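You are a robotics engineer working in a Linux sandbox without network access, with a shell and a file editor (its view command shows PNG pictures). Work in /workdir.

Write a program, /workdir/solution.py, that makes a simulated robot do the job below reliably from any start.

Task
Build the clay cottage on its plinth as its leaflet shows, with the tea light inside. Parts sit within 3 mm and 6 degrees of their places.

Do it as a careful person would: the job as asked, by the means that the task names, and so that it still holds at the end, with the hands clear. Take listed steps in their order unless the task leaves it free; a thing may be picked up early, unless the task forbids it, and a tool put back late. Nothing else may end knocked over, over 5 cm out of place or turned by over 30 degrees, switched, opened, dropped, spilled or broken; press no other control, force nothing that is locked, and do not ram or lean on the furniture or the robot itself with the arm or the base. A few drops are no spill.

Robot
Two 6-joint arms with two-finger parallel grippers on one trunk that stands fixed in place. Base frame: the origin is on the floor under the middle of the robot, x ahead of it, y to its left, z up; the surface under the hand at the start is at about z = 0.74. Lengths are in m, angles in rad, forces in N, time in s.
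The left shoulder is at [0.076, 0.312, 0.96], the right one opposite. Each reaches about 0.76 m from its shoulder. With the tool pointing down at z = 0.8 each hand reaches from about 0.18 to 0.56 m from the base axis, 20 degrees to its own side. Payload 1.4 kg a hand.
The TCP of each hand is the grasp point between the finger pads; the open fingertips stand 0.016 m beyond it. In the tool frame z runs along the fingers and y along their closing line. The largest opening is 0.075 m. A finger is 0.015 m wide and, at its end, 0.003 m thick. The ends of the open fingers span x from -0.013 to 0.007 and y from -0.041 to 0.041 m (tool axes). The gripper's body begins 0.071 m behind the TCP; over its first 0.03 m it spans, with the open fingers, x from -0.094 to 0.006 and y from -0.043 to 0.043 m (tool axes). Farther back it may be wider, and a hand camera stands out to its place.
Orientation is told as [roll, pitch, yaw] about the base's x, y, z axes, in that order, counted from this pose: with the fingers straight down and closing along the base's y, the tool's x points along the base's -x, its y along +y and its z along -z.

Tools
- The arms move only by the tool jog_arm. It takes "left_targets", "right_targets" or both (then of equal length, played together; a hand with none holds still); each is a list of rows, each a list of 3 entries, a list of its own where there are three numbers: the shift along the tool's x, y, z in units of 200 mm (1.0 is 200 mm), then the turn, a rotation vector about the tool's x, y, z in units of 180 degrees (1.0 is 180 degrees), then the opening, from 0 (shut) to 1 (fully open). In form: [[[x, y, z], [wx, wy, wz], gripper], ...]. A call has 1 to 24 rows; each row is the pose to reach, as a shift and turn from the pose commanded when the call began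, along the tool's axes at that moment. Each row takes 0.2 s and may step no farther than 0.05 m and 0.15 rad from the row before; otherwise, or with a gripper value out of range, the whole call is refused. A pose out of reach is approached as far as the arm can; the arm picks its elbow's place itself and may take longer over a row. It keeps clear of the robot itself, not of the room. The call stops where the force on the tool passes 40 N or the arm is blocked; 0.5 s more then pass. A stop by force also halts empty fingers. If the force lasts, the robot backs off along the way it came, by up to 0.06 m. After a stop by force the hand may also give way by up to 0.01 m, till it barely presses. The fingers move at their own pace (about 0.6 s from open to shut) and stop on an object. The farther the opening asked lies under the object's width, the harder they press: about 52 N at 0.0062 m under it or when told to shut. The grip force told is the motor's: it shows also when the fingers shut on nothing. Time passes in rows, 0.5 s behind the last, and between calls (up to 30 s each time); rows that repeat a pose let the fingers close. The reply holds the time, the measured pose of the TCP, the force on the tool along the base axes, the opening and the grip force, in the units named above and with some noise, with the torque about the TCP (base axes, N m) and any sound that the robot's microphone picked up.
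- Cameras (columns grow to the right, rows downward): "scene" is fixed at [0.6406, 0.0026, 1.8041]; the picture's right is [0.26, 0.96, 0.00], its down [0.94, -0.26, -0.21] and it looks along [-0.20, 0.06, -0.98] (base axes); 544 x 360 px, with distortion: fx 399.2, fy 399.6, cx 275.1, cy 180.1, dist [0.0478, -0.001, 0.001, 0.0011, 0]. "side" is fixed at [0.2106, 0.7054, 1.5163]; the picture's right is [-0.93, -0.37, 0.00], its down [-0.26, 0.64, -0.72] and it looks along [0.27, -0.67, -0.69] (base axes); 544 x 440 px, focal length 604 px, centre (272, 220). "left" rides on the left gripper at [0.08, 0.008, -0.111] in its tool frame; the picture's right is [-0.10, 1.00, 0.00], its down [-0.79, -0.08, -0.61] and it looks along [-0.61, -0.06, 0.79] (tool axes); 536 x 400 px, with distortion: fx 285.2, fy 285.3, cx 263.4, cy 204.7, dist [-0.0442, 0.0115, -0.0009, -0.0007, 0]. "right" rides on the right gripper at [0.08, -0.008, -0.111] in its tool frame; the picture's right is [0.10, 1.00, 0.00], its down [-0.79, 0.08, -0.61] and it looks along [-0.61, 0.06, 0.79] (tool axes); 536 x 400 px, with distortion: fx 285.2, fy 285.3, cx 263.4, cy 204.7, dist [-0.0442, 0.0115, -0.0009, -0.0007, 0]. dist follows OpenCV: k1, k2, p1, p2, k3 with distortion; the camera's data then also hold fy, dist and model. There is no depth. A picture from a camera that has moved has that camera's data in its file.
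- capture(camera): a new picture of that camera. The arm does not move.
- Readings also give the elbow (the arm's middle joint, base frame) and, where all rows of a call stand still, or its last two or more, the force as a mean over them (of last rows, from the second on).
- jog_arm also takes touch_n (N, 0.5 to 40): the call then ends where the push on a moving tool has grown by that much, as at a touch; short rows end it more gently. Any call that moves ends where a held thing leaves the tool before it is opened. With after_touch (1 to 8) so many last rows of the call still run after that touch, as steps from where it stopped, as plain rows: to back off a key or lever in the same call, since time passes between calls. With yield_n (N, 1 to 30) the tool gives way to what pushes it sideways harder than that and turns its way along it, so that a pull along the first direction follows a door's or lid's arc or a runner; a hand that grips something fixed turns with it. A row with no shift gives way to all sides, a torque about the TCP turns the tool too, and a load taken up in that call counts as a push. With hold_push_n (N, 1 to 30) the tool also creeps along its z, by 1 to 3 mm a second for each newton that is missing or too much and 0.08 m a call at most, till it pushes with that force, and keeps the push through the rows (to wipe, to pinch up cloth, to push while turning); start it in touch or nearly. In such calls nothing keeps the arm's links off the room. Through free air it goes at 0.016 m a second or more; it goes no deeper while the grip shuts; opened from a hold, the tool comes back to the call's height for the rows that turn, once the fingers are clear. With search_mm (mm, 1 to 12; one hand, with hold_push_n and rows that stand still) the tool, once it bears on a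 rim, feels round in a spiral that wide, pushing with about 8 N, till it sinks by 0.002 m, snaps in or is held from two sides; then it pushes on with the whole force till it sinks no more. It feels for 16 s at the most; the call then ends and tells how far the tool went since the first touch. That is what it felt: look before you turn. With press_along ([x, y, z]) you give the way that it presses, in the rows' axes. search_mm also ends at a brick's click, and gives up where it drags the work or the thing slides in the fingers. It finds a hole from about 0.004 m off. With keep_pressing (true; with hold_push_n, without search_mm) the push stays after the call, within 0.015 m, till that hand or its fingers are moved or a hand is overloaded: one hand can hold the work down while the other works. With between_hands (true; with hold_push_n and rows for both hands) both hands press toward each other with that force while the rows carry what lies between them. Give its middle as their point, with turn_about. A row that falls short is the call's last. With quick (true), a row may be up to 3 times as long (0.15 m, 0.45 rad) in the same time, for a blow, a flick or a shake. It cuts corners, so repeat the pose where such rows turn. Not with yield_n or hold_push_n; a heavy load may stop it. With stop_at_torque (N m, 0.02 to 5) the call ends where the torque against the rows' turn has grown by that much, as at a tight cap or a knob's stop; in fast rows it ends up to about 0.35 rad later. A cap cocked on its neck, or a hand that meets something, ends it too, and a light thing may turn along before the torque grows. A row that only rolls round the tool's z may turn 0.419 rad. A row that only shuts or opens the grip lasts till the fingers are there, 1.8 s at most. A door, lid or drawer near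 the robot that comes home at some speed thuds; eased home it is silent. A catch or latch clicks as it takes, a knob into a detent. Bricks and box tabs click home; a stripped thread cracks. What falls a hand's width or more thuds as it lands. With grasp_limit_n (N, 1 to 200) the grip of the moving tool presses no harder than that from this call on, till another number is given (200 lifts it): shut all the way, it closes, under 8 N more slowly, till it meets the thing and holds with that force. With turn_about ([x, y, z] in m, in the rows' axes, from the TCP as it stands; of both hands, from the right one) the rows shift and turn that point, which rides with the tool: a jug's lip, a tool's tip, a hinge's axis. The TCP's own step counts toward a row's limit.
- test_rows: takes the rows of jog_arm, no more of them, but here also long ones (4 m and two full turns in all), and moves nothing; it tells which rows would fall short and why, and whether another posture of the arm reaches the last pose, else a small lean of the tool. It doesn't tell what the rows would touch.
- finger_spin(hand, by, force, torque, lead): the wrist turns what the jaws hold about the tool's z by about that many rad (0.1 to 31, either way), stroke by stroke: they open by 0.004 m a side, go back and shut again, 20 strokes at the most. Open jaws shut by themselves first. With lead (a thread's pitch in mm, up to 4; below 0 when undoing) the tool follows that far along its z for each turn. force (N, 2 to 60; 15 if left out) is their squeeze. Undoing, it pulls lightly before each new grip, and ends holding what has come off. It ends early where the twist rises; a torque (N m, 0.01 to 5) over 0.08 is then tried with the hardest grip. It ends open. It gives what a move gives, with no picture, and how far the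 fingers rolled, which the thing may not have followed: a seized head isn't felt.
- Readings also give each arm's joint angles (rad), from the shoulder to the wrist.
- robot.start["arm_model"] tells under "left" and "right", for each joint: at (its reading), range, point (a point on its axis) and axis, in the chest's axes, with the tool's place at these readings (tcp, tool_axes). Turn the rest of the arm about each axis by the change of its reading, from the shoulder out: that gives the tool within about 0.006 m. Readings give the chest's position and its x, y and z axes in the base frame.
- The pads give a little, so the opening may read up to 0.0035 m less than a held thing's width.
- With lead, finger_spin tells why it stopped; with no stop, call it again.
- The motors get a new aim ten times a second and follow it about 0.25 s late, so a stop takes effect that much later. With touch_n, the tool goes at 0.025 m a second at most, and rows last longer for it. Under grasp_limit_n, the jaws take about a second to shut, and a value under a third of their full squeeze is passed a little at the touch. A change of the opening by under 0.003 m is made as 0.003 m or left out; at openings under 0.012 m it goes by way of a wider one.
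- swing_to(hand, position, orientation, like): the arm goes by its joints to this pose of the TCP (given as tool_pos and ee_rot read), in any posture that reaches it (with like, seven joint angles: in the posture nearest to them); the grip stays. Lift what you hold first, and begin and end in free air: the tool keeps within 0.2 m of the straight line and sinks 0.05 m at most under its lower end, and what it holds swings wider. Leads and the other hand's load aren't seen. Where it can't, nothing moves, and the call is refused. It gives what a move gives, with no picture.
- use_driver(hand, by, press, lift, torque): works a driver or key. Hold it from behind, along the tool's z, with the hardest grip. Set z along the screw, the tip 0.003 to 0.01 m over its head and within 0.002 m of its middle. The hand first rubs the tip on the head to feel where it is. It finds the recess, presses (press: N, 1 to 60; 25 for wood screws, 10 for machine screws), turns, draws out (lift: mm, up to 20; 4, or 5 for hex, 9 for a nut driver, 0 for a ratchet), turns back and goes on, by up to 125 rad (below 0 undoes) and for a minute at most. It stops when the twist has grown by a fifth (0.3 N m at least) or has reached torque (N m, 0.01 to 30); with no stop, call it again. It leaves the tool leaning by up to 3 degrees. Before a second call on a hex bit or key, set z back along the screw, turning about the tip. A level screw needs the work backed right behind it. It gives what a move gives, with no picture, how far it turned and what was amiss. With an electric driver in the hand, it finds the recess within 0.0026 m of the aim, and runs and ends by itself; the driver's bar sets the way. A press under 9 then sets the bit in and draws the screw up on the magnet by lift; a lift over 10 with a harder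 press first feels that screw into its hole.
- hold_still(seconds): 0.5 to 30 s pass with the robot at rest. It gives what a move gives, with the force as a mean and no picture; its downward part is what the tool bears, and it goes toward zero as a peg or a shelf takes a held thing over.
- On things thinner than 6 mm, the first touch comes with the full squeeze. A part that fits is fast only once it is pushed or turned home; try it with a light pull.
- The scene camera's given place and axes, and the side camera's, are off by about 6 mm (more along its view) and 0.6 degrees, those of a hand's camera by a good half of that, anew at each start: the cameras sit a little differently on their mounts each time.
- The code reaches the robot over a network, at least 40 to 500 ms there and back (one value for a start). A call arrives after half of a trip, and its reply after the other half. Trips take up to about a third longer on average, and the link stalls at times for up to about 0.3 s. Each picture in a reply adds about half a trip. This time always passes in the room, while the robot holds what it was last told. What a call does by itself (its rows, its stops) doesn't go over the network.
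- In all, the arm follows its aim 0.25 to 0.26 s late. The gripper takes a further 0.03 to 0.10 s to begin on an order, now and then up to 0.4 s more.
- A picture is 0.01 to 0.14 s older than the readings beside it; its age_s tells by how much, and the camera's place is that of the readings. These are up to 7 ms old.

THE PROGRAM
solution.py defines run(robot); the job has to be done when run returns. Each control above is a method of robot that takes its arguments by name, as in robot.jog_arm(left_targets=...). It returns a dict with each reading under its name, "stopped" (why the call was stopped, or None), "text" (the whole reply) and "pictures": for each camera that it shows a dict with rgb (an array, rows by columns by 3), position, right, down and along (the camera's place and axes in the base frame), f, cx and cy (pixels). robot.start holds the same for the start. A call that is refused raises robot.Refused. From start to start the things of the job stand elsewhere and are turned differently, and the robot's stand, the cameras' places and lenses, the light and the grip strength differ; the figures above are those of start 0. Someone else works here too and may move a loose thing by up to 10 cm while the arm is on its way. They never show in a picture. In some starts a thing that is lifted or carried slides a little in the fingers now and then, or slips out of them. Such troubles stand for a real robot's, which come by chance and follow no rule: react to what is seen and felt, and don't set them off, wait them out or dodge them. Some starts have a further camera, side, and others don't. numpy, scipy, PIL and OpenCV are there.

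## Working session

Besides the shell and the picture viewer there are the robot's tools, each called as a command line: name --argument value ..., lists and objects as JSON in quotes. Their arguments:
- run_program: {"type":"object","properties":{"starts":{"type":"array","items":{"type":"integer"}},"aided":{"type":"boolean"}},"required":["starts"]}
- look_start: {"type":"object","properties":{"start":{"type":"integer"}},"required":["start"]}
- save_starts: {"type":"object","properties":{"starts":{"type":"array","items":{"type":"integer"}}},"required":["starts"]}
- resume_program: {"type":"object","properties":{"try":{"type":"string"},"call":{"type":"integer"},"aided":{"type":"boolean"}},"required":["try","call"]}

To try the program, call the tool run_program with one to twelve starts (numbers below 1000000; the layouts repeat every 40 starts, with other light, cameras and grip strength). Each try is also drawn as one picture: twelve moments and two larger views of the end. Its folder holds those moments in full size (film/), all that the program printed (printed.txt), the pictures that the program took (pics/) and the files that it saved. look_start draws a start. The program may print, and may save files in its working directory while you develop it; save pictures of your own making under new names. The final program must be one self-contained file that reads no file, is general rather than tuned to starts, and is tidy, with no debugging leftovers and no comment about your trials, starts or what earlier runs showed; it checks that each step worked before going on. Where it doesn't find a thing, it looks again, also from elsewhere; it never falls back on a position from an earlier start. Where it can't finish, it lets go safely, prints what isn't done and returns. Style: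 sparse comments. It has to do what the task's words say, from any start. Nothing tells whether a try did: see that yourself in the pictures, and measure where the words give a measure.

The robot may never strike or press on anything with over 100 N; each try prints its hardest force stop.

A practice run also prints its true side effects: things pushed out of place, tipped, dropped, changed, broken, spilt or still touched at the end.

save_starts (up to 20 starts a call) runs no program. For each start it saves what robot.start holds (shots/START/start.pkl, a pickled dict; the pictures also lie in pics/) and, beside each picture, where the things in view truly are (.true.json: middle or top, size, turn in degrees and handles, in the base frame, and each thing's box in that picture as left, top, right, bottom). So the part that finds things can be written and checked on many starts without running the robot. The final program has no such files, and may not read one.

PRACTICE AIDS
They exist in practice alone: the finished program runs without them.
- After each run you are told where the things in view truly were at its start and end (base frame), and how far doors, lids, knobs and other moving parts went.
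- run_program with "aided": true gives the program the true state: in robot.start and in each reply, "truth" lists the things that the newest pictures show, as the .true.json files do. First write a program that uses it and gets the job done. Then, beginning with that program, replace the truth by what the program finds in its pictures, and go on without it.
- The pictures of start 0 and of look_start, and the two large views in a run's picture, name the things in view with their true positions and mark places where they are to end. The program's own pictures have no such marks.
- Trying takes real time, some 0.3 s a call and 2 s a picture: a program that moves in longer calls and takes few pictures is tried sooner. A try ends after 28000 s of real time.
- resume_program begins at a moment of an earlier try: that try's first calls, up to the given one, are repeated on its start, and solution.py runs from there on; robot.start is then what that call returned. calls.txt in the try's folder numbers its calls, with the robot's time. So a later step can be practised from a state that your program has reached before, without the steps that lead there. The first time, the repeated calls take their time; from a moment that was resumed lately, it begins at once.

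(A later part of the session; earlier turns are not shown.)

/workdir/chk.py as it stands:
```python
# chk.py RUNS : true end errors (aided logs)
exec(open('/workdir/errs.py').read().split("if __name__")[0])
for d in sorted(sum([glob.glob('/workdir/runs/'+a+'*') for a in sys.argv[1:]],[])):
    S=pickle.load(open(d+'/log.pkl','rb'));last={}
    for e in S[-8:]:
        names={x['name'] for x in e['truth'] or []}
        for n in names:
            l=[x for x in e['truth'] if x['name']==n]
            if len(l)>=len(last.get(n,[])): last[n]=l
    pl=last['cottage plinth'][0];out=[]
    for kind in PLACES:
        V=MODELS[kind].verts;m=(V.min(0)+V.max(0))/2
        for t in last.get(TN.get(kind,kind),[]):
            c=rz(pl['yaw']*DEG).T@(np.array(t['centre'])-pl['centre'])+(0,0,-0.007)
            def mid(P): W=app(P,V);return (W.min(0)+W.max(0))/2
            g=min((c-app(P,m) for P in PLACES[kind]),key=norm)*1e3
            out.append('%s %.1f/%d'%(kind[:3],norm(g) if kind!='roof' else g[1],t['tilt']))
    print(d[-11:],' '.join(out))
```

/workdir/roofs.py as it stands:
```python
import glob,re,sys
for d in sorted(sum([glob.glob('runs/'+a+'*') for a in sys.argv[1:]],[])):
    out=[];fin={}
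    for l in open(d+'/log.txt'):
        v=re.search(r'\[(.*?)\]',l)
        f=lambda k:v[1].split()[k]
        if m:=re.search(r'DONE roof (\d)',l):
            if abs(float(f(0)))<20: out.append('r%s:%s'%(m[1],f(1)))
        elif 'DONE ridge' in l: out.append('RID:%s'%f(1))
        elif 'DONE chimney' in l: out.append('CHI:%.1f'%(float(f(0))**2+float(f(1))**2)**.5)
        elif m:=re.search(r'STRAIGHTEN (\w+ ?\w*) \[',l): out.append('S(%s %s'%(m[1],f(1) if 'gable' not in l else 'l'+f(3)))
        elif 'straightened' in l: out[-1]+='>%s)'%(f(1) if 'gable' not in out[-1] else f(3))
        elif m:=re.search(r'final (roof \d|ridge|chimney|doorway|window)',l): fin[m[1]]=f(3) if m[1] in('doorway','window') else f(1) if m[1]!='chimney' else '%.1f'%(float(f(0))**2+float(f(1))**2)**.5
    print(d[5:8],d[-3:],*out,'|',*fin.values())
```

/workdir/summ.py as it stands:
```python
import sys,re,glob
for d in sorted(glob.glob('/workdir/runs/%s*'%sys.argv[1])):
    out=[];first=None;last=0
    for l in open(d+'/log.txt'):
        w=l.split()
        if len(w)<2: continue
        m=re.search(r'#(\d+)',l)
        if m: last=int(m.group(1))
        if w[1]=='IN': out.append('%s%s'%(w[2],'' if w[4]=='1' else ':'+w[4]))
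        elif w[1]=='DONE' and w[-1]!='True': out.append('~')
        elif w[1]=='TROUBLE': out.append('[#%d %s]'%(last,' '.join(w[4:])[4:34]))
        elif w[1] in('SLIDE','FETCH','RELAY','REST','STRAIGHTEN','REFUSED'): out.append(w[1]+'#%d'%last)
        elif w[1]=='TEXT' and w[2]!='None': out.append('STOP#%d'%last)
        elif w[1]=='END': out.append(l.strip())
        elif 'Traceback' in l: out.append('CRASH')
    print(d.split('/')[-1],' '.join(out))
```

run_program --starts '[432,472,439,400,406,409,412,415,416,419,420,421]' --aided true

```text
start 432: the program ran to its end; ended at 1410 s after 753 calls; force stops 0; side effects: none; picture: runs/041_start432/film.png
truly, at the start (base frame, m): cottage plinth middle [0.499, 0.02, 0.747], turned -90.0 degrees; doorway gable middle [0.543, 0.315, 0.789], turned -83.0 degrees; window gable middle [0.557, 0.211, 0.789], turned -83.0 degrees; side wall middle [0.489, 0.307, 0.773], turned -83.0 degrees; side wall middle [0.502, 0.204, 0.773], turned -83.0 degrees; clay door middle [0.448, 0.197, 0.768], turned -83.0 degrees; clay fence middle [0.434, 0.3, 0.763], turned -83.0 degrees; roof half middle [0.534, -0.164, 0.752], turned -122.0 degrees; roof half middle [0.754, -0.181, 0.752], turned 81.0 degrees; roof ridge middle [0.367, -0.134, 0.756], turned -95.0 degrees; chimney middle [0.363, -0.181, 0.763], turned -95.0 degrees; poplar tree middle [0.359, -0.226, 0.78], turned -95.0 degrees; round tree middle [0.356, -0.271, 0.766], turned -95.0 degrees; battery tea light middle [0.334, -0.016, 0.758], turned 165.0 degrees; slotted board middle [0.496, 0.256, 0.747], turned -83.0 degrees; clock movement middle [0.392, -0.511, 0.774], turned -98.0 degrees
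truly, at the end (base frame, m): cottage plinth middle [0.497, 0.021, 0.747], turned -90.0 degrees; doorway gable middle [0.476, 0.02, 0.789], turned 90.0 degrees; window gable middle [0.543, 0.021, 0.789], turned -90.0 degrees; side wall middle [0.509, 0.055, 0.773], turned 0.0 degrees; side wall middle [0.509, -0.013, 0.773], turned 1.0 degrees; clay door middle [0.458, 0.037, 0.768], turned 1.0 degrees; clay fence middle [0.46, -0.046, 0.763], turned -89.0 degrees; roof half middle [0.511, -0.009, 0.822], turned -90.0 degrees; roof half middle [0.509, 0.05, 0.822], turned 90.0 degrees; roof ridge middle [0.509, 0.02, 0.836], turned -90.0 degrees; chimney middle [0.509, 0.02, 0.855], turned -150.0 degrees; poplar tree middle [0.531, 0.101, 0.782], turned -130.0 degrees; round tree middle [0.525, -0.06, 0.768], turned -69.0 degrees; clock movement middle [0.392, -0.511, 0.774], turned -98.0 degrees; clock case middle [0.499, -0.68, 0.755], turned -90.0 degrees; sunflower dial middle [0.539, -0.465, 0.749], turned -80.0 degrees
The cottage is built.

start 472: the program ran to its end; ended at 1433 s after 799 calls; force stops 0; side effects: none; picture: runs/041_start472/film.png
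truly, at the start (base frame, m): cottage plinth middle [0.499, 0.02, 0.747], turned -90.0 degrees; doorway gable middle [0.543, 0.315, 0.789], turned -83.0 degrees; window gable middle [0.557, 0.211, 0.789], turned -83.0 degrees; side wall middle [0.489, 0.307, 0.773], turned -83.0 degrees; side wall middle [0.502, 0.204, 0.773], turned -83.0 degrees; clay door middle [0.448, 0.197, 0.768], turned -83.0 degrees; clay fence middle [0.434, 0.3, 0.763], turned -83.0 degrees; roof half middle [0.534, -0.164, 0.752], turned -122.0 degrees; roof half middle [0.754, -0.181, 0.752], turned 81.0 degrees; roof ridge middle [0.367, -0.134, 0.756], turned -95.0 degrees; chimney middle [0.363, -0.181, 0.763], turned -95.0 degrees; poplar tree middle [0.359, -0.226, 0.78], turned -95.0 degrees; round tree middle [0.356, -0.271, 0.766], turned -95.0 degrees; battery tea light middle [0.334, -0.016, 0.758], turned 165.0 degrees; peg board middle [0.361, -0.201, 0.747], turned -95.0 degrees; slotted board middle [0.496, 0.256, 0.747], turned -83.0 degrees
truly, at the end (base frame, m): cottage plinth middle [0.497, 0.021, 0.747], turned -90.0 degrees; doorway gable middle [0.476, 0.02, 0.789], turned 90.0 degrees; window gable middle [0.542, 0.021, 0.789], turned -90.0 degrees; side wall middle [0.508, 0.054, 0.773], turned 0.0 degrees; side wall middle [0.51, -0.014, 0.773], turned 1.0 degrees; clay door middle [0.458, 0.036, 0.768], turned 0.0 degrees; clay fence middle [0.46, -0.046, 0.763], turned -90.0 degrees; roof half middle [0.51, -0.009, 0.822], turned -90.0 degrees; roof half middle [0.51, 0.05, 0.822], turned 90.0 degrees; roof ridge middle [0.508, 0.02, 0.836], turned -90.0 degrees; chimney middle [0.508, 0.021, 0.855], turned -150.0 degrees; poplar tree middle [0.531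, 0.101, 0.782], turned -129.0 degrees; round tree middle [0.525, -0.06, 0.768], turned -69.0 degrees; battery tea light middle [0.51, 0.021, 0.767], turned -145.0 degrees; clock movement middle [0.392, -0.511, 0.774], turned -98.0 degrees; clock case middle [0.499, -0.68, 0.755], turned -90.0 degrees
Trying again: the roof is not where it was.
The cottage is built.

start 439: the program ran to its end; ended at 1788 s after 926 calls; force stops 0; side effects: none; picture: runs/041_start439/film.png
truly, at the start (base frame, m): cottage plinth middle [0.47, 0.031, 0.747], turned 160.0 degrees; doorway gable middle [0.618, 0.326, 0.789], turned -85.0 degrees; window gable middle [0.627, 0.222, 0.789], turned -85.0 degrees; side wall middle [0.563, 0.321, 0.773], turned -85.0 degrees; side wall middle [0.572, 0.217, 0.773], turned -85.0 degrees; clay door middle [0.518, 0.212, 0.768], turned -85.0 degrees; clay fence middle [0.508, 0.316, 0.763], turned -85.0 degrees; roof half middle [0.652, -0.019, 0.752], turned -17.0 degrees; roof half middle [0.752, -0.237, 0.752], turned 20.0 degrees; roof ridge middle [0.466, -0.121, 0.756], turned -94.0 degrees; chimney middle [0.462, -0.167, 0.763], turned -94.0 degrees; poplar tree middle [0.459, -0.212, 0.78], turned -94.0 degrees; round tree middle [0.455, -0.257, 0.766], turned -94.0 degrees; battery tea light middle [0.426, 0.303, 0.758], turned 20.0 degrees; clock movement middle [0.442, -0.511, 0.774], turned -98.0 degrees; slotted board middle [0.568, 0.269, 0.747], turned -85.0 degrees
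truly, at the end (base frame, m): cottage plinth middle [0.387, 0.042, 0.747], turned 146.0 degrees; doorway gable middle [0.399, 0.06, 0.789], turned 146.0 degrees; window gable middle [0.361, 0.006, 0.789], turned -34.0 degrees; side wall middle [0.408, 0.013, 0.773], turned 56.0 degrees; side wall middle [0.353, 0.053, 0.773], turned -124.0 degrees; clay door middle [0.422, 0.066, 0.768], turned 56.0 degrees; clay fence middle [0.354, 0.111, 0.763], turned -34.0 degrees; roof half middle [0.357, 0.05, 0.822], turned 145.0 degrees; roof half middle [0.405, 0.017, 0.822], turned -35.0 degrees; roof ridge middle [0.38, 0.033, 0.836], turned -34.0 degrees; chimney middle [0.38, 0.033, 0.855], turned 166.0 degrees; poplar tree middle [0.434, -0.031, 0.782], turned 126.0 degrees; round tree middle [0.306, 0.066, 0.768], turned 126.0 degrees; battery tea light middle [0.38, 0.033, 0.767], turned -56.0 degrees; clock movement middle [0.442, -0.511, 0.774], turned -98.0 degrees; clock case middle [0.549, -0.68, 0.755], turned -90.0 degrees
Trying again: the roof is not where it was.
The cottage is built.

start 400: the program ran to its end; ended at 1796 s after 795 calls; force stops 0; side effects: none; picture: runs/041_start400/film.png
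truly, at the start (base frame, m): cottage plinth middle [0.441, 0.046, 0.747], turned -8.0 degrees; doorway gable middle [0.599, 0.304, 0.789], turned -88.0 degrees; window gable middle [0.601, 0.199, 0.789], turned -88.0 degrees; side wall middle [0.544, 0.302, 0.773], turned -88.0 degrees; side wall middle [0.547, 0.198, 0.773], turned -88.0 degrees; clay door middle [0.492, 0.196, 0.768], turned -88.0 degrees; clay fence middle [0.489, 0.3, 0.763], turned -88.0 degrees; roof half middle [0.644, -0.097, 0.752], turned -143.0 degrees; roof half middle [0.652, -0.275, 0.752], turned -162.0 degrees; roof ridge middle [0.483, -0.181, 0.756], turned -94.0 degrees; chimney middle [0.479, -0.228, 0.763], turned -94.0 degrees; poplar tree middle [0.476, -0.273, 0.78], turned -94.0 degrees; round tree middle [0.472, -0.318, 0.766], turned -94.0 degrees; battery tea light middle [0.671, 0.309, 0.758], turned -79.0 degrees; clock movement middle [0.442, -0.511, 0.774], turned -98.0 degrees; peg board middle [0.478, -0.248, 0.747], turned -94.0 degrees
truly, at the end (base frame, m): cottage plinth middle [0.393, 0.016, 0.747], turned -54.0 degrees; doorway gable middle [0.376, 0.003, 0.789], turned -54.0 degrees; window gable middle [0.43, 0.041, 0.789], turned -54.0 degrees; side wall middle [0.383, 0.049, 0.773], turned 35.0 degrees; side wall middle [0.422, -0.006, 0.773], turned 35.0 degrees; clay door middle [0.352, 0.006, 0.768], turned 35.0 degrees; clay fence middle [0.401, -0.061, 0.763], turned 126.0 degrees; roof half middle [0.386, 0.046, 0.822], turned 125.0 degrees; roof half middle [0.42, -0.002, 0.822], turned -55.0 degrees; roof ridge middle [0.403, 0.022, 0.836], turned -54.0 degrees; chimney middle [0.403, 0.022, 0.855], turned 166.0 degrees; poplar tree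 middle [0.375, 0.1, 0.782], turned -54.0 degrees; round tree middle [0.462, -0.034, 0.768], turned -54.0 degrees; battery tea light middle [0.404, 0.022, 0.767], turned -115.0 degrees; clock movement middle [0.442, -0.511, 0.774], turned -98.0 degrees; clock case middle [0.549, -0.68, 0.755], turned -90.0 degrees
The cottage is built.

start 406: the program ran to its end; ended at 1367 s after 724 calls; force stops 0; side effects: none; picture: runs/041_start406/film.png
truly, at the start (base frame, m): cottage plinth middle [0.435, 0.06, 0.747], turned -85.0 degrees; doorway gable middle [0.486, 0.35, 0.789], turned -98.0 degrees; window gable middle [0.471, 0.247, 0.789], turned -98.0 degrees; side wall middle [0.432, 0.358, 0.773], turned -98.0 degrees; side wall middle [0.417, 0.255, 0.773], turned -98.0 degrees; clay door middle [0.362, 0.263, 0.768], turned -98.0 degrees; clay fence middle [0.377, 0.365, 0.763], turned -98.0 degrees; roof half middle [0.587, -0.118, 0.752], turned 7.0 degrees; roof half middle [0.473, -0.241, 0.752], turned -148.0 degrees; roof ridge middle [0.319, -0.121, 0.756], turned -82.0 degrees; chimney middle [0.325, -0.168, 0.763], turned -82.0 degrees; poplar tree middle [0.331, -0.213, 0.78], turned -82.0 degrees; round tree middle [0.338, -0.257, 0.766], turned -82.0 degrees; battery tea light middle [0.581, 0.144, 0.758], turned -19.0 degrees; slotted board middle [0.424, 0.306, 0.747], turned -98.0 degrees; peg board middle [0.328, -0.188, 0.747], turned -82.0 degrees
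truly, at the end (base frame, m): cottage plinth middle [0.434, 0.06, 0.747], turned -86.0 degrees; doorway gable middle [0.414, 0.057, 0.789], turned 94.0 degrees; window gable middle [0.479, 0.062, 0.789], turned 94.0 degrees; side wall middle [0.45, 0.026, 0.773], turned -175.0 degrees; side wall middle [0.444, 0.094, 0.773], turned 4.0 degrees; clay door middle [0.394, 0.072, 0.768], turned -175.0 degrees; clay fence middle [0.401, -0.009, 0.763], turned 94.0 degrees; roof half middle [0.445, 0.089, 0.822], turned 94.0 degrees; roof half middle [0.449, 0.031, 0.822], turned -86.0 degrees; roof ridge middle [0.447, 0.059, 0.836], turned 94.0 degrees; chimney middle [0.447, 0.059, 0.855], turned -166.0 degrees; poplar tree middle [0.462, 0.141, 0.782], turned -85.0 degrees; round tree middle [0.467, -0.019, 0.768], turned 95.0 degrees; battery tea light middle [0.446, 0.06, 0.767], turned -47.0 degrees; clock movement middle [0.342, -0.461, 0.774], turned -98.0 degrees; clock case middle [0.449, -0.63, 0.755], turned -90.0 degrees
The cottage is built.

start 409: the program ran to its end; ended at 1401 s after 823 calls; force stops 0; side effects: none; picture: runs/041_start409/film.png
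truly, at the start (base frame, m): cottage plinth middle [0.537, 0.067, 0.747], turned -169.0 degrees; doorway gable middle [0.652, 0.325, 0.789], turned -102.0 degrees; window gable middle [0.631, 0.223, 0.789], turned -102.0 degrees; side wall middle [0.598, 0.336, 0.773], turned -102.0 degrees; side wall middle [0.577, 0.234, 0.773], turned -102.0 degrees; clay door middle [0.523, 0.245, 0.768], turned -102.0 degrees; clay fence middle [0.544, 0.347, 0.763], turned -102.0 degrees; roof half middle [0.672, -0.097, 0.752], turned 72.0 degrees; roof half middle [0.679, -0.21, 0.752], turned -81.0 degrees; roof ridge middle [0.441, -0.094, 0.756], turned -60.0 degrees; chimney middle [0.464, -0.135, 0.763], turned -60.0 degrees; poplar tree middle [0.487, -0.173, 0.78], turned -60.0 degrees; round tree middle [0.51, -0.212, 0.766], turned -60.0 degrees; battery tea light middle [0.445, 0.262, 0.758], turned -3.0 degrees; clock movement middle [0.442, -0.461, 0.774], turned -98.0 degrees; sunflower dial middle [0.589, -0.415, 0.749], turned -80.0 degrees
truly, at the end (base frame, m): cottage plinth middle [0.399, 0.073, 0.747], turned 152.0 degrees; doorway gable middle [0.409, 0.092, 0.789], turned 152.0 degrees; window gable middle [0.377, 0.033, 0.789], turned 152.0 degrees; side wall middle [0.363, 0.078, 0.773], turned 62.0 degrees; side wall middle [0.423, 0.046, 0.773], turned 61.0 degrees; clay door middle [0.432, 0.1, 0.768], turned -119.0 degrees; clay fence middle [0.359, 0.138, 0.763], turned 151.0 degrees; roof half middle [0.368, 0.077, 0.822], turned 152.0 degrees; roof half middle [0.419, 0.049, 0.822], turned -28.0 degrees; roof ridge middle [0.392, 0.062, 0.836], turned -28.0 degrees; chimney middle [0.392, 0.063, 0.855], turned -128.0 degrees; poplar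 tree middle [0.453, 0.006, 0.782], turned 172.0 degrees; round tree middle [0.315, 0.087, 0.768], turned 152.0 degrees; battery tea light middle [0.393, 0.063, 0.767], turned -31.0 degrees; clock movement middle [0.442, -0.461, 0.774], turned -98.0 degrees; clock case middle [0.549, -0.63, 0.755], turned -90.0 degrees
The cottage is built.

start 412: the program ran to its end; ended at 1845 s after 796 calls; force stops 0; side effects: none; picture: runs/041_start412/film.png
truly, at the start (base frame, m): cottage plinth middle [0.52, 0.016, 0.747], turned -158.0 degrees; doorway gable middle [0.586, 0.31, 0.789], turned -90.0 degrees; window gable middle [0.586, 0.206, 0.789], turned -90.0 degrees; side wall middle [0.531, 0.31, 0.773], turned -90.0 degrees; side wall middle [0.531, 0.206, 0.773], turned -90.0 degrees; clay door middle [0.476, 0.207, 0.768], turned -90.0 degrees; clay fence middle [0.476, 0.311, 0.763], turned -90.0 degrees; roof half middle [0.585, -0.173, 0.752], turned 113.0 degrees; roof half middle [0.527, -0.299, 0.752], turned -151.0 degrees; roof ridge middle [0.403, -0.156, 0.756], turned -103.0 degrees; chimney middle [0.392, -0.202, 0.763], turned -103.0 degrees; poplar tree middle [0.383, -0.246, 0.78], turned -103.0 degrees; round tree middle [0.373, -0.29, 0.766], turned -103.0 degrees; battery tea light middle [0.302, 0.087, 0.758], turned -131.0 degrees; clock movement middle [0.392, -0.511, 0.774], turned -98.0 degrees; peg board middle [0.388, -0.221, 0.747], turned -103.0 degrees
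truly, at the end (base frame, m): cottage plinth middle [0.42, -0.032, 0.747], turned 157.0 degrees; doorway gable middle [0.427, -0.013, 0.789], turned 157.0 degrees; window gable middle [0.402, -0.074, 0.789], turned -23.0 degrees; side wall middle [0.446, -0.056, 0.773], turned -113.0 degrees; side wall middle [0.383, -0.03, 0.773], turned -113.0 degrees; clay door middle [0.45, -0.002, 0.768], turned 67.0 degrees; clay fence middle [0.373, 0.028, 0.763], turned 157.0 degrees; roof half middle [0.387, -0.033, 0.822], turned 157.0 degrees; roof half middle [0.442, -0.055, 0.822], turned -23.0 degrees; roof ridge middle [0.414, -0.043, 0.836], turned -23.0 degrees; chimney middle [0.414, -0.043, 0.855], turned 157.0 degrees; poplar tree middle [0.48, -0.095, 0.782], turned 137.0 degrees; round tree middle [0.335, -0.026, 0.768], turned 137.0 degrees; battery tea light middle [0.415, -0.043, 0.767], turned -153.0 degrees; clock movement middle [0.392, -0.511, 0.774], turned -98.0 degrees; clock case middle [0.499, -0.68, 0.755], turned -90.0 degrees
Trying again: the roof is not where it was.
Trying again: the roof slipped out of the fingers.
The cottage is built.

start 415: the program ran to its end; ended at 1408 s after 779 calls; force stops 0; side effects: none; picture: runs/041_start415/film.png
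truly, at the start (base frame, m): cottage plinth middle [0.549, -0.03, 0.747], turned -90.0 degrees; doorway gable middle [0.564, 0.268, 0.789], turned -86.0 degrees; window gable middle [0.571, 0.163, 0.789], turned -86.0 degrees; side wall middle [0.509, 0.264, 0.773], turned -86.0 degrees; side wall middle [0.516, 0.16, 0.773], turned -86.0 degrees; clay door middle [0.461, 0.157, 0.768], turned -86.0 degrees; clay fence middle [0.455, 0.26, 0.763], turned -86.0 degrees; roof half middle [0.688, -0.2, 0.752], turned 85.0 degrees; roof half middle [0.631, -0.327, 0.752], turned -58.0 degrees; roof ridge middle [0.472, -0.187, 0.756], turned -88.0 degrees; chimney middle [0.473, -0.234, 0.763], turned -88.0 degrees; poplar tree middle [0.475, -0.279, 0.78], turned -88.0 degrees; round tree middle [0.476, -0.323, 0.766], turned -88.0 degrees; battery tea light middle [0.673, -0.055, 0.758], turned 96.0 degrees; clock movement middle [0.442, -0.561, 0.774], turned -98.0 degrees; sunflower dial middle [0.589, -0.515, 0.749], turned -80.0 degrees
truly, at the end (base frame, m): cottage plinth middle [0.392, -0.017, 0.747], turned -65.0 degrees; doorway gable middle [0.374, -0.027, 0.789], turned -65.0 degrees; window gable middle [0.433, 0.001, 0.789], turned -65.0 degrees; side wall middle [0.389, 0.017, 0.773], turned 25.0 degrees; side wall middle [0.417, -0.044, 0.773], turned 25.0 degrees; clay door middle [0.35, -0.02, 0.768], turned 25.0 degrees; clay fence middle [0.386, -0.094, 0.763], turned -65.0 degrees; roof half middle [0.416, -0.039, 0.822], turned -65.0 degrees; roof half middle [0.392, 0.014, 0.822], turned 115.0 degrees; roof ridge middle [0.405, -0.013, 0.836], turned -65.0 degrees; chimney middle [0.405, -0.013, 0.855], turned -165.0 degrees; poplar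 tree middle [0.389, 0.069, 0.782], turned -45.0 degrees; round tree middle [0.451, -0.079, 0.768], turned -45.0 degrees; battery tea light middle [0.404, -0.013, 0.767], turned 69.0 degrees; clock movement middle [0.442, -0.561, 0.774], turned -98.0 degrees; sunflower dial middle [0.589, -0.515, 0.749], turned -80.0 degrees
The cottage is built.

start 416: the program ran to its end; ended at 1330 s after 718 calls; force stops 0; side effects: none; picture: runs/041_start416/film.png
truly, at the start (base frame, m): cottage plinth middle [0.426, 0.066, 0.747], turned -103.0 degrees; doorway gable middle [0.558, 0.378, 0.789], turned -92.0 degrees; window gable middle [0.553, 0.273, 0.789], turned -92.0 degrees; side wall middle [0.503, 0.38, 0.773], turned -92.0 degrees; side wall middle [0.498, 0.276, 0.773], turned -92.0 degrees; clay door middle [0.443, 0.278, 0.768], turned -92.0 degrees; clay fence middle [0.448, 0.382, 0.763], turned -92.0 degrees; roof half middle [0.579, -0.039, 0.752], turned 162.0 degrees; roof half middle [0.511, -0.242, 0.752], turned -111.0 degrees; roof ridge middle [0.353, -0.125, 0.756], turned -81.0 degrees; chimney middle [0.36, -0.171, 0.763], turned -81.0 degrees; poplar tree middle [0.367, -0.216, 0.78], turned -81.0 degrees; round tree middle [0.374, -0.26, 0.766], turned -81.0 degrees; battery tea light middle [0.561, 0.128, 0.758], turned -36.0 degrees; peg board middle [0.363, -0.191, 0.747], turned -81.0 degrees; slotted board middle [0.501, 0.328, 0.747], turned -92.0 degrees
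truly, at the end (base frame, m): cottage plinth middle [0.403, 0.047, 0.747], turned -68.0 degrees; doorway gable middle [0.384, 0.038, 0.789], turned -68.0 degrees; window gable middle [0.444, 0.063, 0.789], turned -68.0 degrees; side wall middle [0.427, 0.02, 0.773], turned -157.0 degrees; side wall middle [0.401, 0.082, 0.773], turned 22.0 degrees; clay door middle [0.36, 0.047, 0.768], turned -158.0 degrees; clay fence middle [0.393, -0.029, 0.763], turned -68.0 degrees; roof half middle [0.403, 0.078, 0.822], turned 112.0 degrees; roof half middle [0.426, 0.024, 0.822], turned -68.0 degrees; roof ridge middle [0.414, 0.05, 0.836], turned -68.0 degrees; chimney middle [0.414, 0.05, 0.855], turned -169.0 degrees; poplar tree middle [0.404, 0.133, 0.782], turned -88.0 degrees; round tree middle [0.458, -0.018, 0.768], turned -48.0 degrees; battery tea light middle [0.415, 0.051, 0.767], turned -42.0 degrees; clock movement middle [0.392, -0.461, 0.774], turned -98.0 degrees; clock case middle [0.499, -0.63, 0.755], turned -90.0 degrees
The cottage is built.

start 419: the program ran to its end; ended at 1405 s after 819 calls; force stops 0; side effects: none; picture: runs/041_start419/film.png
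truly, at the start (base frame, m): cottage plinth middle [0.575, 0.023, 0.747], turned -175.0 degrees; doorway gable middle [0.563, 0.281, 0.789], turned -90.0 degrees; window gable middle [0.563, 0.176, 0.789], turned -90.0 degrees; side wall middle [0.508, 0.281, 0.773], turned -90.0 degrees; side wall middle [0.508, 0.177, 0.773], turned -90.0 degrees; clay door middle [0.453, 0.177, 0.768], turned -90.0 degrees; clay fence middle [0.453, 0.281, 0.763], turned -90.0 degrees; roof half middle [0.734, -0.277, 0.752], turned 15.0 degrees; roof half middle [0.633, -0.224, 0.752], turned -68.0 degrees; roof ridge middle [0.488, -0.142, 0.756], turned -93.0 degrees; chimney middle [0.485, -0.189, 0.763], turned -93.0 degrees; poplar tree middle [0.482, -0.234, 0.78], turned -93.0 degrees; round tree middle [0.48, -0.279, 0.766], turned -93.0 degrees; battery tea light middle [0.359, 0.138, 0.758], turned 146.0 degrees; clock movement middle [0.442, -0.511, 0.774], turned -98.0 degrees; sunflower dial middle [0.589, -0.465, 0.749], turned -80.0 degrees
truly, at the end (base frame, m): cottage plinth middle [0.439, 0.018, 0.747], turned 168.0 degrees; doorway gable middle [0.442, 0.039, 0.789], turned -12.0 degrees; window gable middle [0.428, -0.026, 0.789], turned -12.0 degrees; side wall middle [0.402, 0.013, 0.773], turned 77.0 degrees; clay door middle [0.463, 0.053, 0.768], turned -102.0 degrees; clay fence middle [0.382, 0.07, 0.763], turned -12.0 degrees; roof half middle [0.464, 0.0, 0.822], turned -12.0 degrees; roof half middle [0.407, 0.013, 0.822], turned 168.0 degrees; roof ridge middle [0.436, 0.007, 0.836], turned -12.0 degrees; chimney middle [0.436, 0.006, 0.855], turned -173.0 degrees; poplar tree middle [0.509, -0.032, 0.782], turned -72.0 degrees; round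 tree middle [0.354, 0.009, 0.768], turned 147.0 degrees; battery tea light middle [0.436, 0.006, 0.767], turned 153.0 degrees; clock movement middle [0.442, -0.511, 0.774], turned -98.0 degrees; clock case middle [0.549, -0.68, 0.755], turned -90.0 degrees; sunflower dial middle [0.589, -0.465, 0.749], turned -80.0 degrees
The cottage is built.

start 420: the program ran to its end; ended at 1683 s after 948 calls; force stops 0; side effects: none; picture: runs/041_start420/film.png
truly, at the start (base frame, m): cottage plinth middle [0.454, -0.076, 0.747], turned -25.0 degrees; doorway gable middle [0.527, 0.23, 0.789], turned -91.0 degrees; window gable middle [0.526, 0.126, 0.789], turned -91.0 degrees; side wall middle [0.472, 0.23, 0.773], turned -91.0 degrees; side wall middle [0.471, 0.126, 0.773], turned -91.0 degrees; clay door middle [0.416, 0.127, 0.768], turned -91.0 degrees; clay fence middle [0.417, 0.231, 0.763], turned -91.0 degrees; roof half middle [0.58, -0.242, 0.752], turned -111.0 degrees; roof half middle [0.618, -0.336, 0.752], turned 71.0 degrees; roof ridge middle [0.445, -0.267, 0.756], turned -88.0 degrees; chimney middle [0.447, -0.314, 0.763], turned -88.0 degrees; poplar tree middle [0.448, -0.359, 0.78], turned -88.0 degrees; round tree middle [0.45, -0.404, 0.766], turned -88.0 degrees; battery tea light middle [0.646, 0.08, 0.758], turned -82.0 degrees; clock movement middle [0.392, -0.611, 0.774], turned -98.0 degrees; peg board middle [0.447, -0.334, 0.747], turned -88.0 degrees
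truly, at the end (base frame, m): cottage plinth middle [0.396, -0.05, 0.747], turned -62.0 degrees; doorway gable middle [0.378, -0.061, 0.789], turned -62.0 degrees; window gable middle [0.436, -0.03, 0.789], turned -62.0 degrees; side wall middle [0.422, -0.075, 0.773], turned 28.0 degrees; side wall middle [0.39, -0.016, 0.773], turned 28.0 degrees; clay door middle [0.353, -0.054, 0.768], turned -152.0 degrees; clay fence middle [0.393, -0.127, 0.763], turned -62.0 degrees; roof half middle [0.393, -0.019, 0.822], turned 118.0 degrees; roof half middle [0.421, -0.071, 0.822], turned -62.0 degrees; roof ridge middle [0.407, -0.046, 0.836], turned -62.0 degrees; chimney middle [0.407, -0.046, 0.855], turned -102.0 degrees; poplar tree middle [0.389, 0.036, 0.782], turned -62.0 degrees; round tree middle [0.457, -0.109, 0.768], turned -20.0 degrees; battery tea light middle [0.406, -0.046, 0.767], turned -62.0 degrees; clock movement middle [0.392, -0.611, 0.774], turned -98.0 degrees; peg board middle [0.447, -0.334, 0.747], turned -88.0 degrees
Trying again: the tea light does not go into its place.
Trying again: the tea light is not where it was.
The cottage is built.

start 421: the program ran to its end; ended at 1358 s after 763 calls; force stops 0; side effects: none; picture: runs/041_start421/film.png
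truly, at the start (base frame, m): cottage plinth middle [0.486, 0.017, 0.747], turned 166.0 degrees; doorway gable middle [0.647, 0.28, 0.789], turned -96.0 degrees; window gable middle [0.635, 0.176, 0.789], turned -97.0 degrees; side wall middle [0.592, 0.286, 0.773], turned -96.0 degrees; side wall middle [0.58, 0.182, 0.773], turned -96.0 degrees; clay door middle [0.526, 0.189, 0.768], turned -96.0 degrees; clay fence middle [0.537, 0.292, 0.763], turned -96.0 degrees; roof half middle [0.614, -0.14, 0.752], turned -98.0 degrees; roof half middle [0.6, -0.289, 0.752], turned -63.0 degrees; roof ridge middle [0.462, -0.133, 0.756], turned -97.0 degrees; chimney middle [0.456, -0.179, 0.763], turned -97.0 degrees; poplar tree middle [0.45, -0.224, 0.78], turned -97.0 degrees; round tree middle [0.444, -0.269, 0.766], turned -97.0 degrees; battery tea light middle [0.444, 0.269, 0.758], turned -60.0 degrees; clock movement middle [0.442, -0.511, 0.774], turned -98.0 degrees; peg board middle [0.453, -0.199, 0.747], turned -97.0 degrees
truly, at the end (base frame, m): cottage plinth middle [0.425, 0.014, 0.747], turned 154.0 degrees; doorway gable middle [0.434, 0.033, 0.789], turned 154.0 degrees; window gable middle [0.405, -0.026, 0.789], turned 154.0 degrees; side wall middle [0.449, -0.012, 0.773], turned 64.0 degrees; side wall middle [0.389, 0.019, 0.773], turned -116.0 degrees; clay door middle [0.456, 0.043, 0.768], turned -116.0 degrees; clay fence middle [0.382, 0.077, 0.763], turned 154.0 degrees; roof half middle [0.446, -0.008, 0.822], turned -26.0 degrees; roof half middle [0.393, 0.017, 0.822], turned 154.0 degrees; roof ridge middle [0.42, 0.004, 0.836], turned -26.0 degrees; chimney middle [0.42, 0.005, 0.855], turned 174.0 degrees; poplar tree middle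 [0.481, -0.051, 0.782], turned 154.0 degrees; round tree middle [0.341, 0.026, 0.768], turned 134.0 degrees; battery tea light middle [0.419, 0.004, 0.767], turned 95.0 degrees; clock movement middle [0.442, -0.511, 0.774], turned -98.0 degrees; clock case middle [0.549, -0.68, 0.755], turned -90.0 degrees
The cottage is built.
```

```bash
cd /workdir && cp -r src src_old14; python3 chk.py 041_; python3 roofs.py 041_; python3 summ.py 041_ | cut -c1-330
```

```text
41_start400 tea 1.7/0 doo 1.0/0 win 1.5/0 wal 1.7/0 wal 1.8/0 fen 1.3/0 doo 0.8/0 roo -0.0/35 roo -0.7/35 rid 1.2/0 chi 1.1/0 pop 1.7/0 rou 1.2/0
41_start406 tea 0.9/0 doo 1.7/0 win 1.2/0 wal 2.0/0 wal 1.0/0 fen 0.6/0 doo 1.9/0 roo 1.0/35 roo 0.9/35 rid 2.1/0 chi 2.1/0 pop 1.2/0 rou 1.2/0
41_start409 tea 0.7/0 doo 0.9/0 win 1.2/0 wal 0.7/0 wal 0.8/0 fen 0.6/0 doo 0.5/0 roo -1.0/35 roo -0.2/35 rid 1.5/0 chi 1.5/0 pop 0.9/0 rou 0.7/0
41_start412 tea 0.4/0 doo 1.0/0 win 1.1/0 wal 0.9/0 wal 1.2/0 fen 1.3/0 doo 0.8/0 roo 1.8/35 roo 0.6/35 rid 1.4/0 chi 1.3/0 pop 0.6/0 rou 0.9/0
41_start415 tea 1.6/0 doo 1.5/0 win 1.0/0 wal 2.0/0 wal 1.4/0 fen 1.3/0 doo 1.6/0 roo 0.5/35 roo 1.1/35 rid 2.4/0 chi 2.4/0 pop 0.9/0 rou 1.2/0
41_start416 tea 1.0/0 doo 1.3/0 win 0.8/0 wal 0.5/0 wal 1.2/0 fen 0.8/0 doo 0.7/0 roo -0.4/35 roo 0.7/35 rid 1.6/0 chi 1.5/0 pop 1.1/0 rou 0.9/0
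41_start419 tea 0.6/0 doo 1.5/0 win 1.8/0 wal 1.4/0 wal 1.2/0 fen 1.2/0 doo 0.6/0 roo 0.4/35 roo -0.5/35 rid 1.0/0 chi 0.6/0 pop 1.2/0 rou 1.4/0
41_start420 tea 1.8/0 doo 1.3/0 win 1.1/0 wal 1.0/0 wal 1.8/0 fen 1.0/0 doo 0.6/0 roo -0.1/35 roo 0.2/35 rid 1.7/0 chi 1.7/0 pop 0.8/0 rou 1.1/0
41_start421 tea 1.1/0 doo 0.5/0 win 0.5/0 wal 1.4/0 wal 1.0/0 fen 0.3/0 doo 1.4/0 roo -1.4/35 roo -0.7/35 rid 0.9/0 chi 1.8/0 pop 1.2/0 rou 1.2/0
41_start432 tea 0.2/0 doo 1.1/0 win 1.4/0 wal 0.5/0 wal 0.5/0 fen 1.4/0 doo 0.9/0 roo 2.0/35 roo 0.0/35 rid 1.1/0 chi 1.0/0 pop 0.0/0 rou 1.4/0
41_start439 tea 1.0/0 doo 1.0/0 win 1.4/0 wal 0.7/0 wal 2.2/0 fen 0.8/0 doo 1.0/0 roo -1.9/35 roo -1.3/35 rid 1.1/0 chi 1.0/0 pop 0.3/0 rou 1.7/0
41_start472 tea 1.0/0 doo 1.1/0 win 0.4/0 wal 1.5/0 wal 1.5/0 fen 1.4/0 doo 1.7/0 roo 1.0/35 roo 1.0/35 rid 1.5/0 chi 1.0/0 pop 0.0/0 rou 1.4/0
041 400 r2:-0.2 r1:-0.6 RID:0.5 CHI:0.4 | 0.7 -0.5 0.0 -0.3 -0.5 0.5
041 406 r1:0.2 r2:-0.9 RID:-0.8 CHI:0.9 | -0.5 0.7 0.6 -1.0 -0.5 1.1
041 409 r2:-0.8 r1:-0.5 RID:-0.0 CHI:0.6 | 0.3 -0.5 -0.1 -1.1 -0.6 0.6
041 412 r2:0.0 r1:0.3 RID:0.2 CHI:0.8 | 0.9 0.1 -0.2 0.1 0.2 1.1
041 415 r1:-0.8 r2:-0.0 RID:0.6 CHI:1.1 | 0.5 -0.3 -1.1 0.2 1.1 1.4
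041 416 r1:1.0 r2:0.2 RID:0.3 CHI:0.8 | 0.3 -0.2 0.9 0.6 -0.3 1.4
041 419 r1:-0.7 r2:1.0 S(roof 2 1.4>1.4) r2:-0.3 RID:0.8 CHI:0.4 | -0.4 0.7 -0.8 -0.4 0.4 0.7
041 420 r1:-1.7 S(roof 1 -1.6>-1.6) r1:0.1 r2:-0.1 RID:0.7 CHI:1.0 | 0.4 -0.2 -0.2 0.2 0.4 1.4
041 421 r1:-0.8 r2:0.8 RID:1.8 CHI:1.5 | 0.7 -0.6 -0.4 1.0 1.0 1.6
041 432 r2:0.8 r1:0.4 RID:0.5 CHI:0.4 | -0.6 -0.6 -0.2 1.8 0.1 0.5
041 439 r1:-0.7 r2:0.3 RID:0.2 CHI:0.2 | 0.8 0.6 -1.2 0.2 -0.0 0.2
041 472 r1:-1.6 S(roof 1 -1.6>-1.6) r1:0.2 r2:-0.4 RID:0.6 CHI:0.9 | -0.4 -0.4 0.7 -0.7 -0.9 0.9
041_start400 SLIDE#15 tea SLIDE#36 gD gW w1 w1 w2 w2 fen door SLIDE#148 RELAY#158 r2 ~ r2 r1 rid:2 chi rnd pop 1796 END real 2710 cpu 295 []
041_start406 tea gW gD w2 w2 w1 w1 door fen r1 RELAY#159 r2 ~ r2:2 rid chi pop rnd 1367 END real 2177 cpu 305 []
041_start409 SLIDE#15 tea SLIDE#39 gW gD w2 w2 w1 w1 door fen SLIDE#151 r2:2 RELAY#180 r1 ~ r1:3 rid:2 chi pop rnd 1401 END real 2195 cpu 262 []
041_start412 SLIDE#15 tea SLIDE#38 gW gD w2 w2 w1 w1 door fen [#155 roof is not where it was] STOP#166 [#166 roof slipped out of the finger] r2:3 r1:2 rid chi rnd pop 1845 END real 2627 cpu 326 []
041_start415 SLIDE#15 tea gD gW w1 w1 w2 w2 fen door r1:2 RELAY#170 r2 ~ r2:2 rid chi pop rnd 1408 END real 2318 cpu 269 []
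041_start416 tea SLIDE#32 gW gD w2 w2 w1 w1 door fen r1:3 r2 rid chi pop rnd 1330 END real 2163 cpu 305 []
041_start419 SLIDE#17 tea gW SLIDE#57 gD w2:2 w2 w1 w1 door fen RELAY#159 r1 ~ r1 r2:2 STRAIGHTEN#216 r2:2 rid chi rnd pop 1405 END real 2307 cpu 266 []
041_start420 SLIDE#15 [#56 tea light does not go into its] RELAY#57 tea ~ [#71 tea light is not where it was] tea gW gD w2 w2 w1 w1 door fen r1:2 ~ STRAIGHTEN#225 r1 RELAY#242 r2 ~ r2 rid:2 chi pop rnd 1682 END real 2654 cpu 274 []
041_start421 SLIDE#15 tea SLIDE#36 gW gD w2 w2 w1 w1 door fen SLIDE#148 r1 r2:2 rid chi rnd pop 1358 END real 2113 cpu 239 []
041_start432 tea gD gW w1 w1 w2 w2:2 fen door r2:3 RELAY#171 r1 ~ r1:2 rid:3 chi rnd pop 1410 END real 2214 cpu 237 []
041_start439 SLIDE#17 tea SLIDE#40 SLIDE#45 SLIDE#50 gW SLIDE#71 gD w2 w2 w1 w1 door fen SLIDE#165 RELAY#174 r1 ~ r1:2 FETCH#214 SLIDE#214 [#223 roof is not where it was] r2 rid:2 chi rnd pop 1788 END real 2558 cpu 297 []
041_start472 tea gD gW w1 w1 w2 w2 fen door r1:2 ~ STRAIGHTEN#162 r1:3 RELAY#189 r2 ~ [#208 roof is not where it was] r2 rid chi rnd pop 1433 END real 2294 cpu 256 []
```

```bash
cd /workdir && sed -n '/GRASP tea/,/DONE tea/p' runs/041_start420/log.txt | grep -v "LOCATE\|SHUT" | cut -c1-210 | head -48; grep -A14 "slipped" runs/041_start412/log.txt | cut -c1-160
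```

```text
 179 GRASP tea light left cost 1.2 pitch 45 [641.  82. 740.] take [-7. -2. 20.]
 189   #22 L to[-66.1 0.1 -69.3 0.0 -0.2 -0.2] lag[-4.  -0.3 -3.3] tea:104/0.98/0.99
 192   #23 L to[-29.6 -0.1 -34.0 0.2 0.1 0.5] lag[-1.2 -1.1  3.9] tea:147/0.98/0.99
 194   #24 L to[-14.0 2.3 -16.4 -0.1 0.3 0.0] lag[-1.2 -1.8  4.2] tea:148/0.98/1.00
 196   #25 L to[-2.7 -0.7 -0.1 0.2 -0.3 -0.2] lag[0.9 0.8 2.8] tea:142/0.83/0.99
 197   #26 L to[-1.4 0.3 -0.5 -0.0 -0.0 -0.0] lag[1.9 0.1 3.5] tea:141/0.88/0.98
 199   gripped 36.7 of 38.0
 203   #27 L  lag[-1.7  0.4 -5.2] tea:110/0.68/0.97 MOVED tea[1.5 0.5 0.8 0.5 -1.7 -0.0]
 203 PLACE tea light in hand [1.0 0.3 1.0 0.5 -1.7 -0.0] pitch 45
 214   #28 R  
 214   #29 L  lag[ 0.8 -1.9 -2.5] PL:138/0.99/1.00 tea:109/0.75/0.99
 225   #30 R   PL:834/0.93/1.00 tea:23/0.90/1.00
 232   #31 R at[-4.9 1.6 18.2 0.4 0.8 0.1]  PL:718/0.89/0.99 tea:60/0.90/0.96
 232   #32 L at[-4.3 0.8 19.0 0.1 0.6 0.0]  PL:671/0.88/1.00 tea:108/0.79/0.99 r2:212/0.50/0.83
 232 INSERT tea light 8
 236   #33 R at[-2.8 -1.1 11.7 -2.6 7.6 0.0]  PL:687/0.91/1.00 tea:59/0.92/1.00
 236   #34 L at[-2.9 0.7 11.1 -2.5 7.8 0.4]  PL:661/0.89/1.00 tea:109/0.81/1.00 r1:277/0.52/0.86
 246   #35 R at[0.6 0.2 3.2 -0.5 0.9 -0.1]  PL:649/0.88/1.00 tea:47/0.69/1.00
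 246   #36 L at[0.3 0.4 3.1 -0.8 1.5 -0.1]  PL:573/0.92/1.00 tea:79/0.85/0.99 r1:151/0.39/0.84
 246   FEEL tea 20/1/8 (-2.7 1.8 8.4 t8.2 l-0.3) (-2.5 -1.7 1.0 t7.9 l0.3) (2.4 1.2 1.4 t7.9 l-0.1) (1.9 0.2 1.9 t-0.2 l0.2) seen (0.4 0.3 2.5 t1.6 l0.2) pl 0.2
 250   #37 R at[4.3 1.7 10.8 2.5 -7.7 0.2]  PL:666/0.88/1.00 tea:56/1.00/1.00
 250   #38 L at[3.4 3.2 10.3 2.6 -8.1 0.4]  PL:394/0.91/1.00 tea:96/0.77/1.00 r1:109/0.49/0.82 r2:143/0.49/0.71
 259   #39 R at[0.4 -0.6 3.6 -0.1 0.5 -0.1]  PL:640/0.86/1.00 tea:43/0.65/1.00
 259   #40 L at[-0.1 -0.2 2.6 0.5 -0.8 -0.0]  PL:566/0.90/1.00 tea:58/0.78/0.99 gW:270/0.52/0.90 r1:155/0.44/0.82
 259   FEEL tea -160/-1/8 (-4.5 1.7 7.5 t8.5 l0.3) (-2.7 0.8 1.1 t8.0 l-0.0) (0.1 -1.1 0.0 t7.9 l0.0) (1.0 -0.4 1.0 t0.1 l-0.2) seen (0.2 -0.1 2.3 t1.0 l-0.2) pl 0.1
 264   #41 R at[-2.1 -0.2 10.0 -2.8 7.4 -0.0]  PL:686/0.91/1.00 tea:52/0.96/1.00
 264   #42 L at[-3.0 0.6 10.1 -2.9 7.9 0.2]  PL:635/0.88/0.99 tea:108/0.88/1.00
 275   #43 R at[0.3 0.4 2.6 0.3 0.5 0.4]  PL:639/0.88/1.00 tea:39/0.88/1.00
 275   #44 L at[-0.4 0.3 2.8 0.3 0.4 0.5]  PL:574/0.90/1.00 tea:68/0.80/0.99 r1:152/0.48/0.84
 275   FEEL tea 19/1/8 (-2.8 1.6 7.3 t8.4 l0.1) (-2.7 -0.6 2.1 t8.1 l0.2) (1.4 1.4 1.0 t8.0 l-0.2) (0.9 -0.9 2.3 t-0.3 l-0.1) seen (-0.2 0.6 2.7 t0.2 l-0.4) pl 0.0
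 278   #45 R at[1.6 2.1 8.7 2.8 -7.1 -0.6]  PL:651/0.91/1.00 tea:56/0.86/1.00
 278   #46 L at[0.4 2.3 8.6 2.9 -7.4 -0.5]  PL:392/0.91/1.00 tea:97/0.84/1.00 r2:148/0.46/0.70
 287   #47 R at[-1.0 -0.3 2.8 0.6 0.4 -0.7]  PL:646/0.89/1.00 tea:40/0.89/1.00
 287   #48 L at[-1.6 -0.3 2.9 0.6 0.7 -0.6]  PL:568/0.91/1.00 tea:70/0.82/0.99 r1:129/0.40/0.83
 287   FEEL tea -160/-1/8 (-1.4 2.2 6.0 t7.9 l-0.2) (0.3 0.4 0.1 t7.7 l-0.1) (2.2 -1.4 -0.4 t7.9 l0.2) (1.6 -0.0 1.4 t-0.1 l-0.5) seen (1.6 0.5 3.1 t-0.5 l-0.8) pl 0.1
 291   #49 R at[-2.2 -1.3 11.4 -2.7 7.0 -0.6]  PL:694/0.91/1.00 tea:55/0.93/1.00
 291   #50 L at[-2.9 -1.8 12.2 -2.6 6.6 -0.6]  PL:636/0.89/1.00 tea:95/0.83/1.00 r2:213/0.52/0.82
 300   #51 R at[0.6 -0.2 4.4 0.5 0.2 0.1]  PL:649/0.89/1.00 tea:53/0.75/1.00
 300   #52 L at[-0.4 0.3 2.9 1.0 -0.9 0.1]  PL:557/0.90/1.00 tea:57/0.81/0.99 r1:158/0.48/0.82
 300   FEEL tea 20/1/8 (-3.5 -0.9 9.9 t7.1 l0.2) (-5.2 -0.4 2.1 t8.0 l-0.2) (1.1 1.0 1.5 t7.6 l-0.1) (0.4 -0.5 1.8 t-0.5 l-0.6) seen (-0.3 0.5 3.3 t-1.2 l-0.6) pl 0.0
 304   #53 R at[1.7 -1.5 10.6 2.6 -7.5 -0.5]  PL:662/0.89/1.00 tea:58/0.90/1.00
 304   #54 L at[0.2 -0.6 10.3 2.6 -7.1 -0.4]  PL:473/0.90/1.00 tea:107/0.84/1.00
 313   #55 R at[-0.1 -0.3 2.3 0.2 0.4 -0.4]  PL:646/0.88/1.00 tea:34/0.89/1.00
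 313   #56 L at[-0.9 -0.6 2.7 0.1 0.6 -0.4]  PL:563/0.89/1.00 tea:71/0.78/0.99 r1:151/0.43/0.83
 313   FEEL tea -160/-1/8 (-0.1 -0.5 7.8 t7.6 l-0.1) (-1.2 0.6 -0.2 t7.7 l-0.3) (1.4 -1.2 -0.3 t7.9 l0.0) (1.4 0.6 1.4 t0.0 l-0.4) seen (1.0 -0.1 2.9 t-0.5 l-0.3) pl 0.0
 317 TROUBLE in insert the tea light does not go into its place
 329   #57 R   PL:905/0.94/0.99
 329   found plinth [390. -51. 754.] -62
1134 TROUBLE in advance the roof slipped out of the fingers
1147 LOCATE plinth True
1156   #167 R   PL:351/0.90/0.99
1156   found plinth [418. -29. 753.] 158
1156 LOCATE roof 2 False
1166   #168 S   PL:603/0.91/0.99
1176   #169 R   r2:328/0.95/0.94
1176   found roof 2 [ 584. -172.  740.] 118
1176 LOCATE doorway gable True
1180   #170 R at[-0.5 0.4 0.0 0.5 0.1 -0.0]  PL:308/0.88/1.00 gD:102/0.95/1.00
1180   found doorway gable [426. -10. 745.] 158
1180 LOCATE window gable True
1183   #171 R at[0.4 -0.1 -0.2 -0.1 0.0 -0.1]  PL:225/0.95/1.00 gW:75/1.00/1.00
1183   found window gable [401. -70. 745.] -22
1199   #172 L   PL:509/0.92/1.00 r2:320/0.68/0.90
```

```bash
cd /workdir && for f in runs/0[2-4]*/printed.txt; do if grep -q "slipped" $f; then echo "$(dirname $f | cut -c6-) : $(grep slipped $f | sed 's/Trying again: the //; s/ slipped out of the fingers.//' | tr '\n' ',') => $(tail -1 $f | cut -c1-70)"; fi; done; ls -d runs/03[0-9]_* runs/04*_* | wc -l; cat runs/03[6-9]_*/printed.txt runs/04*/printed.txt | sort | uniq -c | sort -rn | cut -c1-120 | head -30
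```

```text
023_start21 : roof, => The cottage is built.
025_start24 : roof, => The cottage is built.
025_start32 : roof, => The cottage is built.
035_start121 : roof, => The cottage is built.
038_start163 : roof, => The cottage is built.
040_start368 : ridge, => The cottage is built.
041_start412 : roof, => The cottage is built.
66
     46 The cottage is built.
     13 Trying again: the roof is not where it was.
      9 Trying again: the tea light is not where it was.
      7 Trying again: no grasp brings the roof to its place.
      7 Not in place: tea light, doorway gable, window gable, wall 1, wall 2, fence, door, roof 1, roof 2, ridge, chimne
      6 Trying again: the right arm was stopped.
      4 Trying again: the plinth is not where it was.
      4 Trying again: the left hand came down on something.
      2 Trying again: the roof slipped out of the fingers.
      2 Trying again: a pose is out of the left arm's reach.
      1 Trying again: the window gable is not where it was.
      1 Trying again: the wall sits badly in the fingers.
      1 Trying again: the wall does not go into its place.
      1 Trying again: the tea light sits badly in the fingers.
      1 Trying again: the tea light does not go into its place.
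      1 Trying again: the round tree does not go into its place.
      1 Trying again: the right hand does not get round the roof.
      1 Trying again: the right hand came down on something.
      1 Trying again: the ridge slipped out of the fingers.
      1 Trying again: the fingers missed the roof.
      1 Trying again: the doorway gable does not go into its place.
      1 Trying again: the chimney does not go into its place.
      1 Not in place: roof 2, ridge, chimney, poplar, round tree.
      1 Looking again: the right camera does not see things where they were.
```

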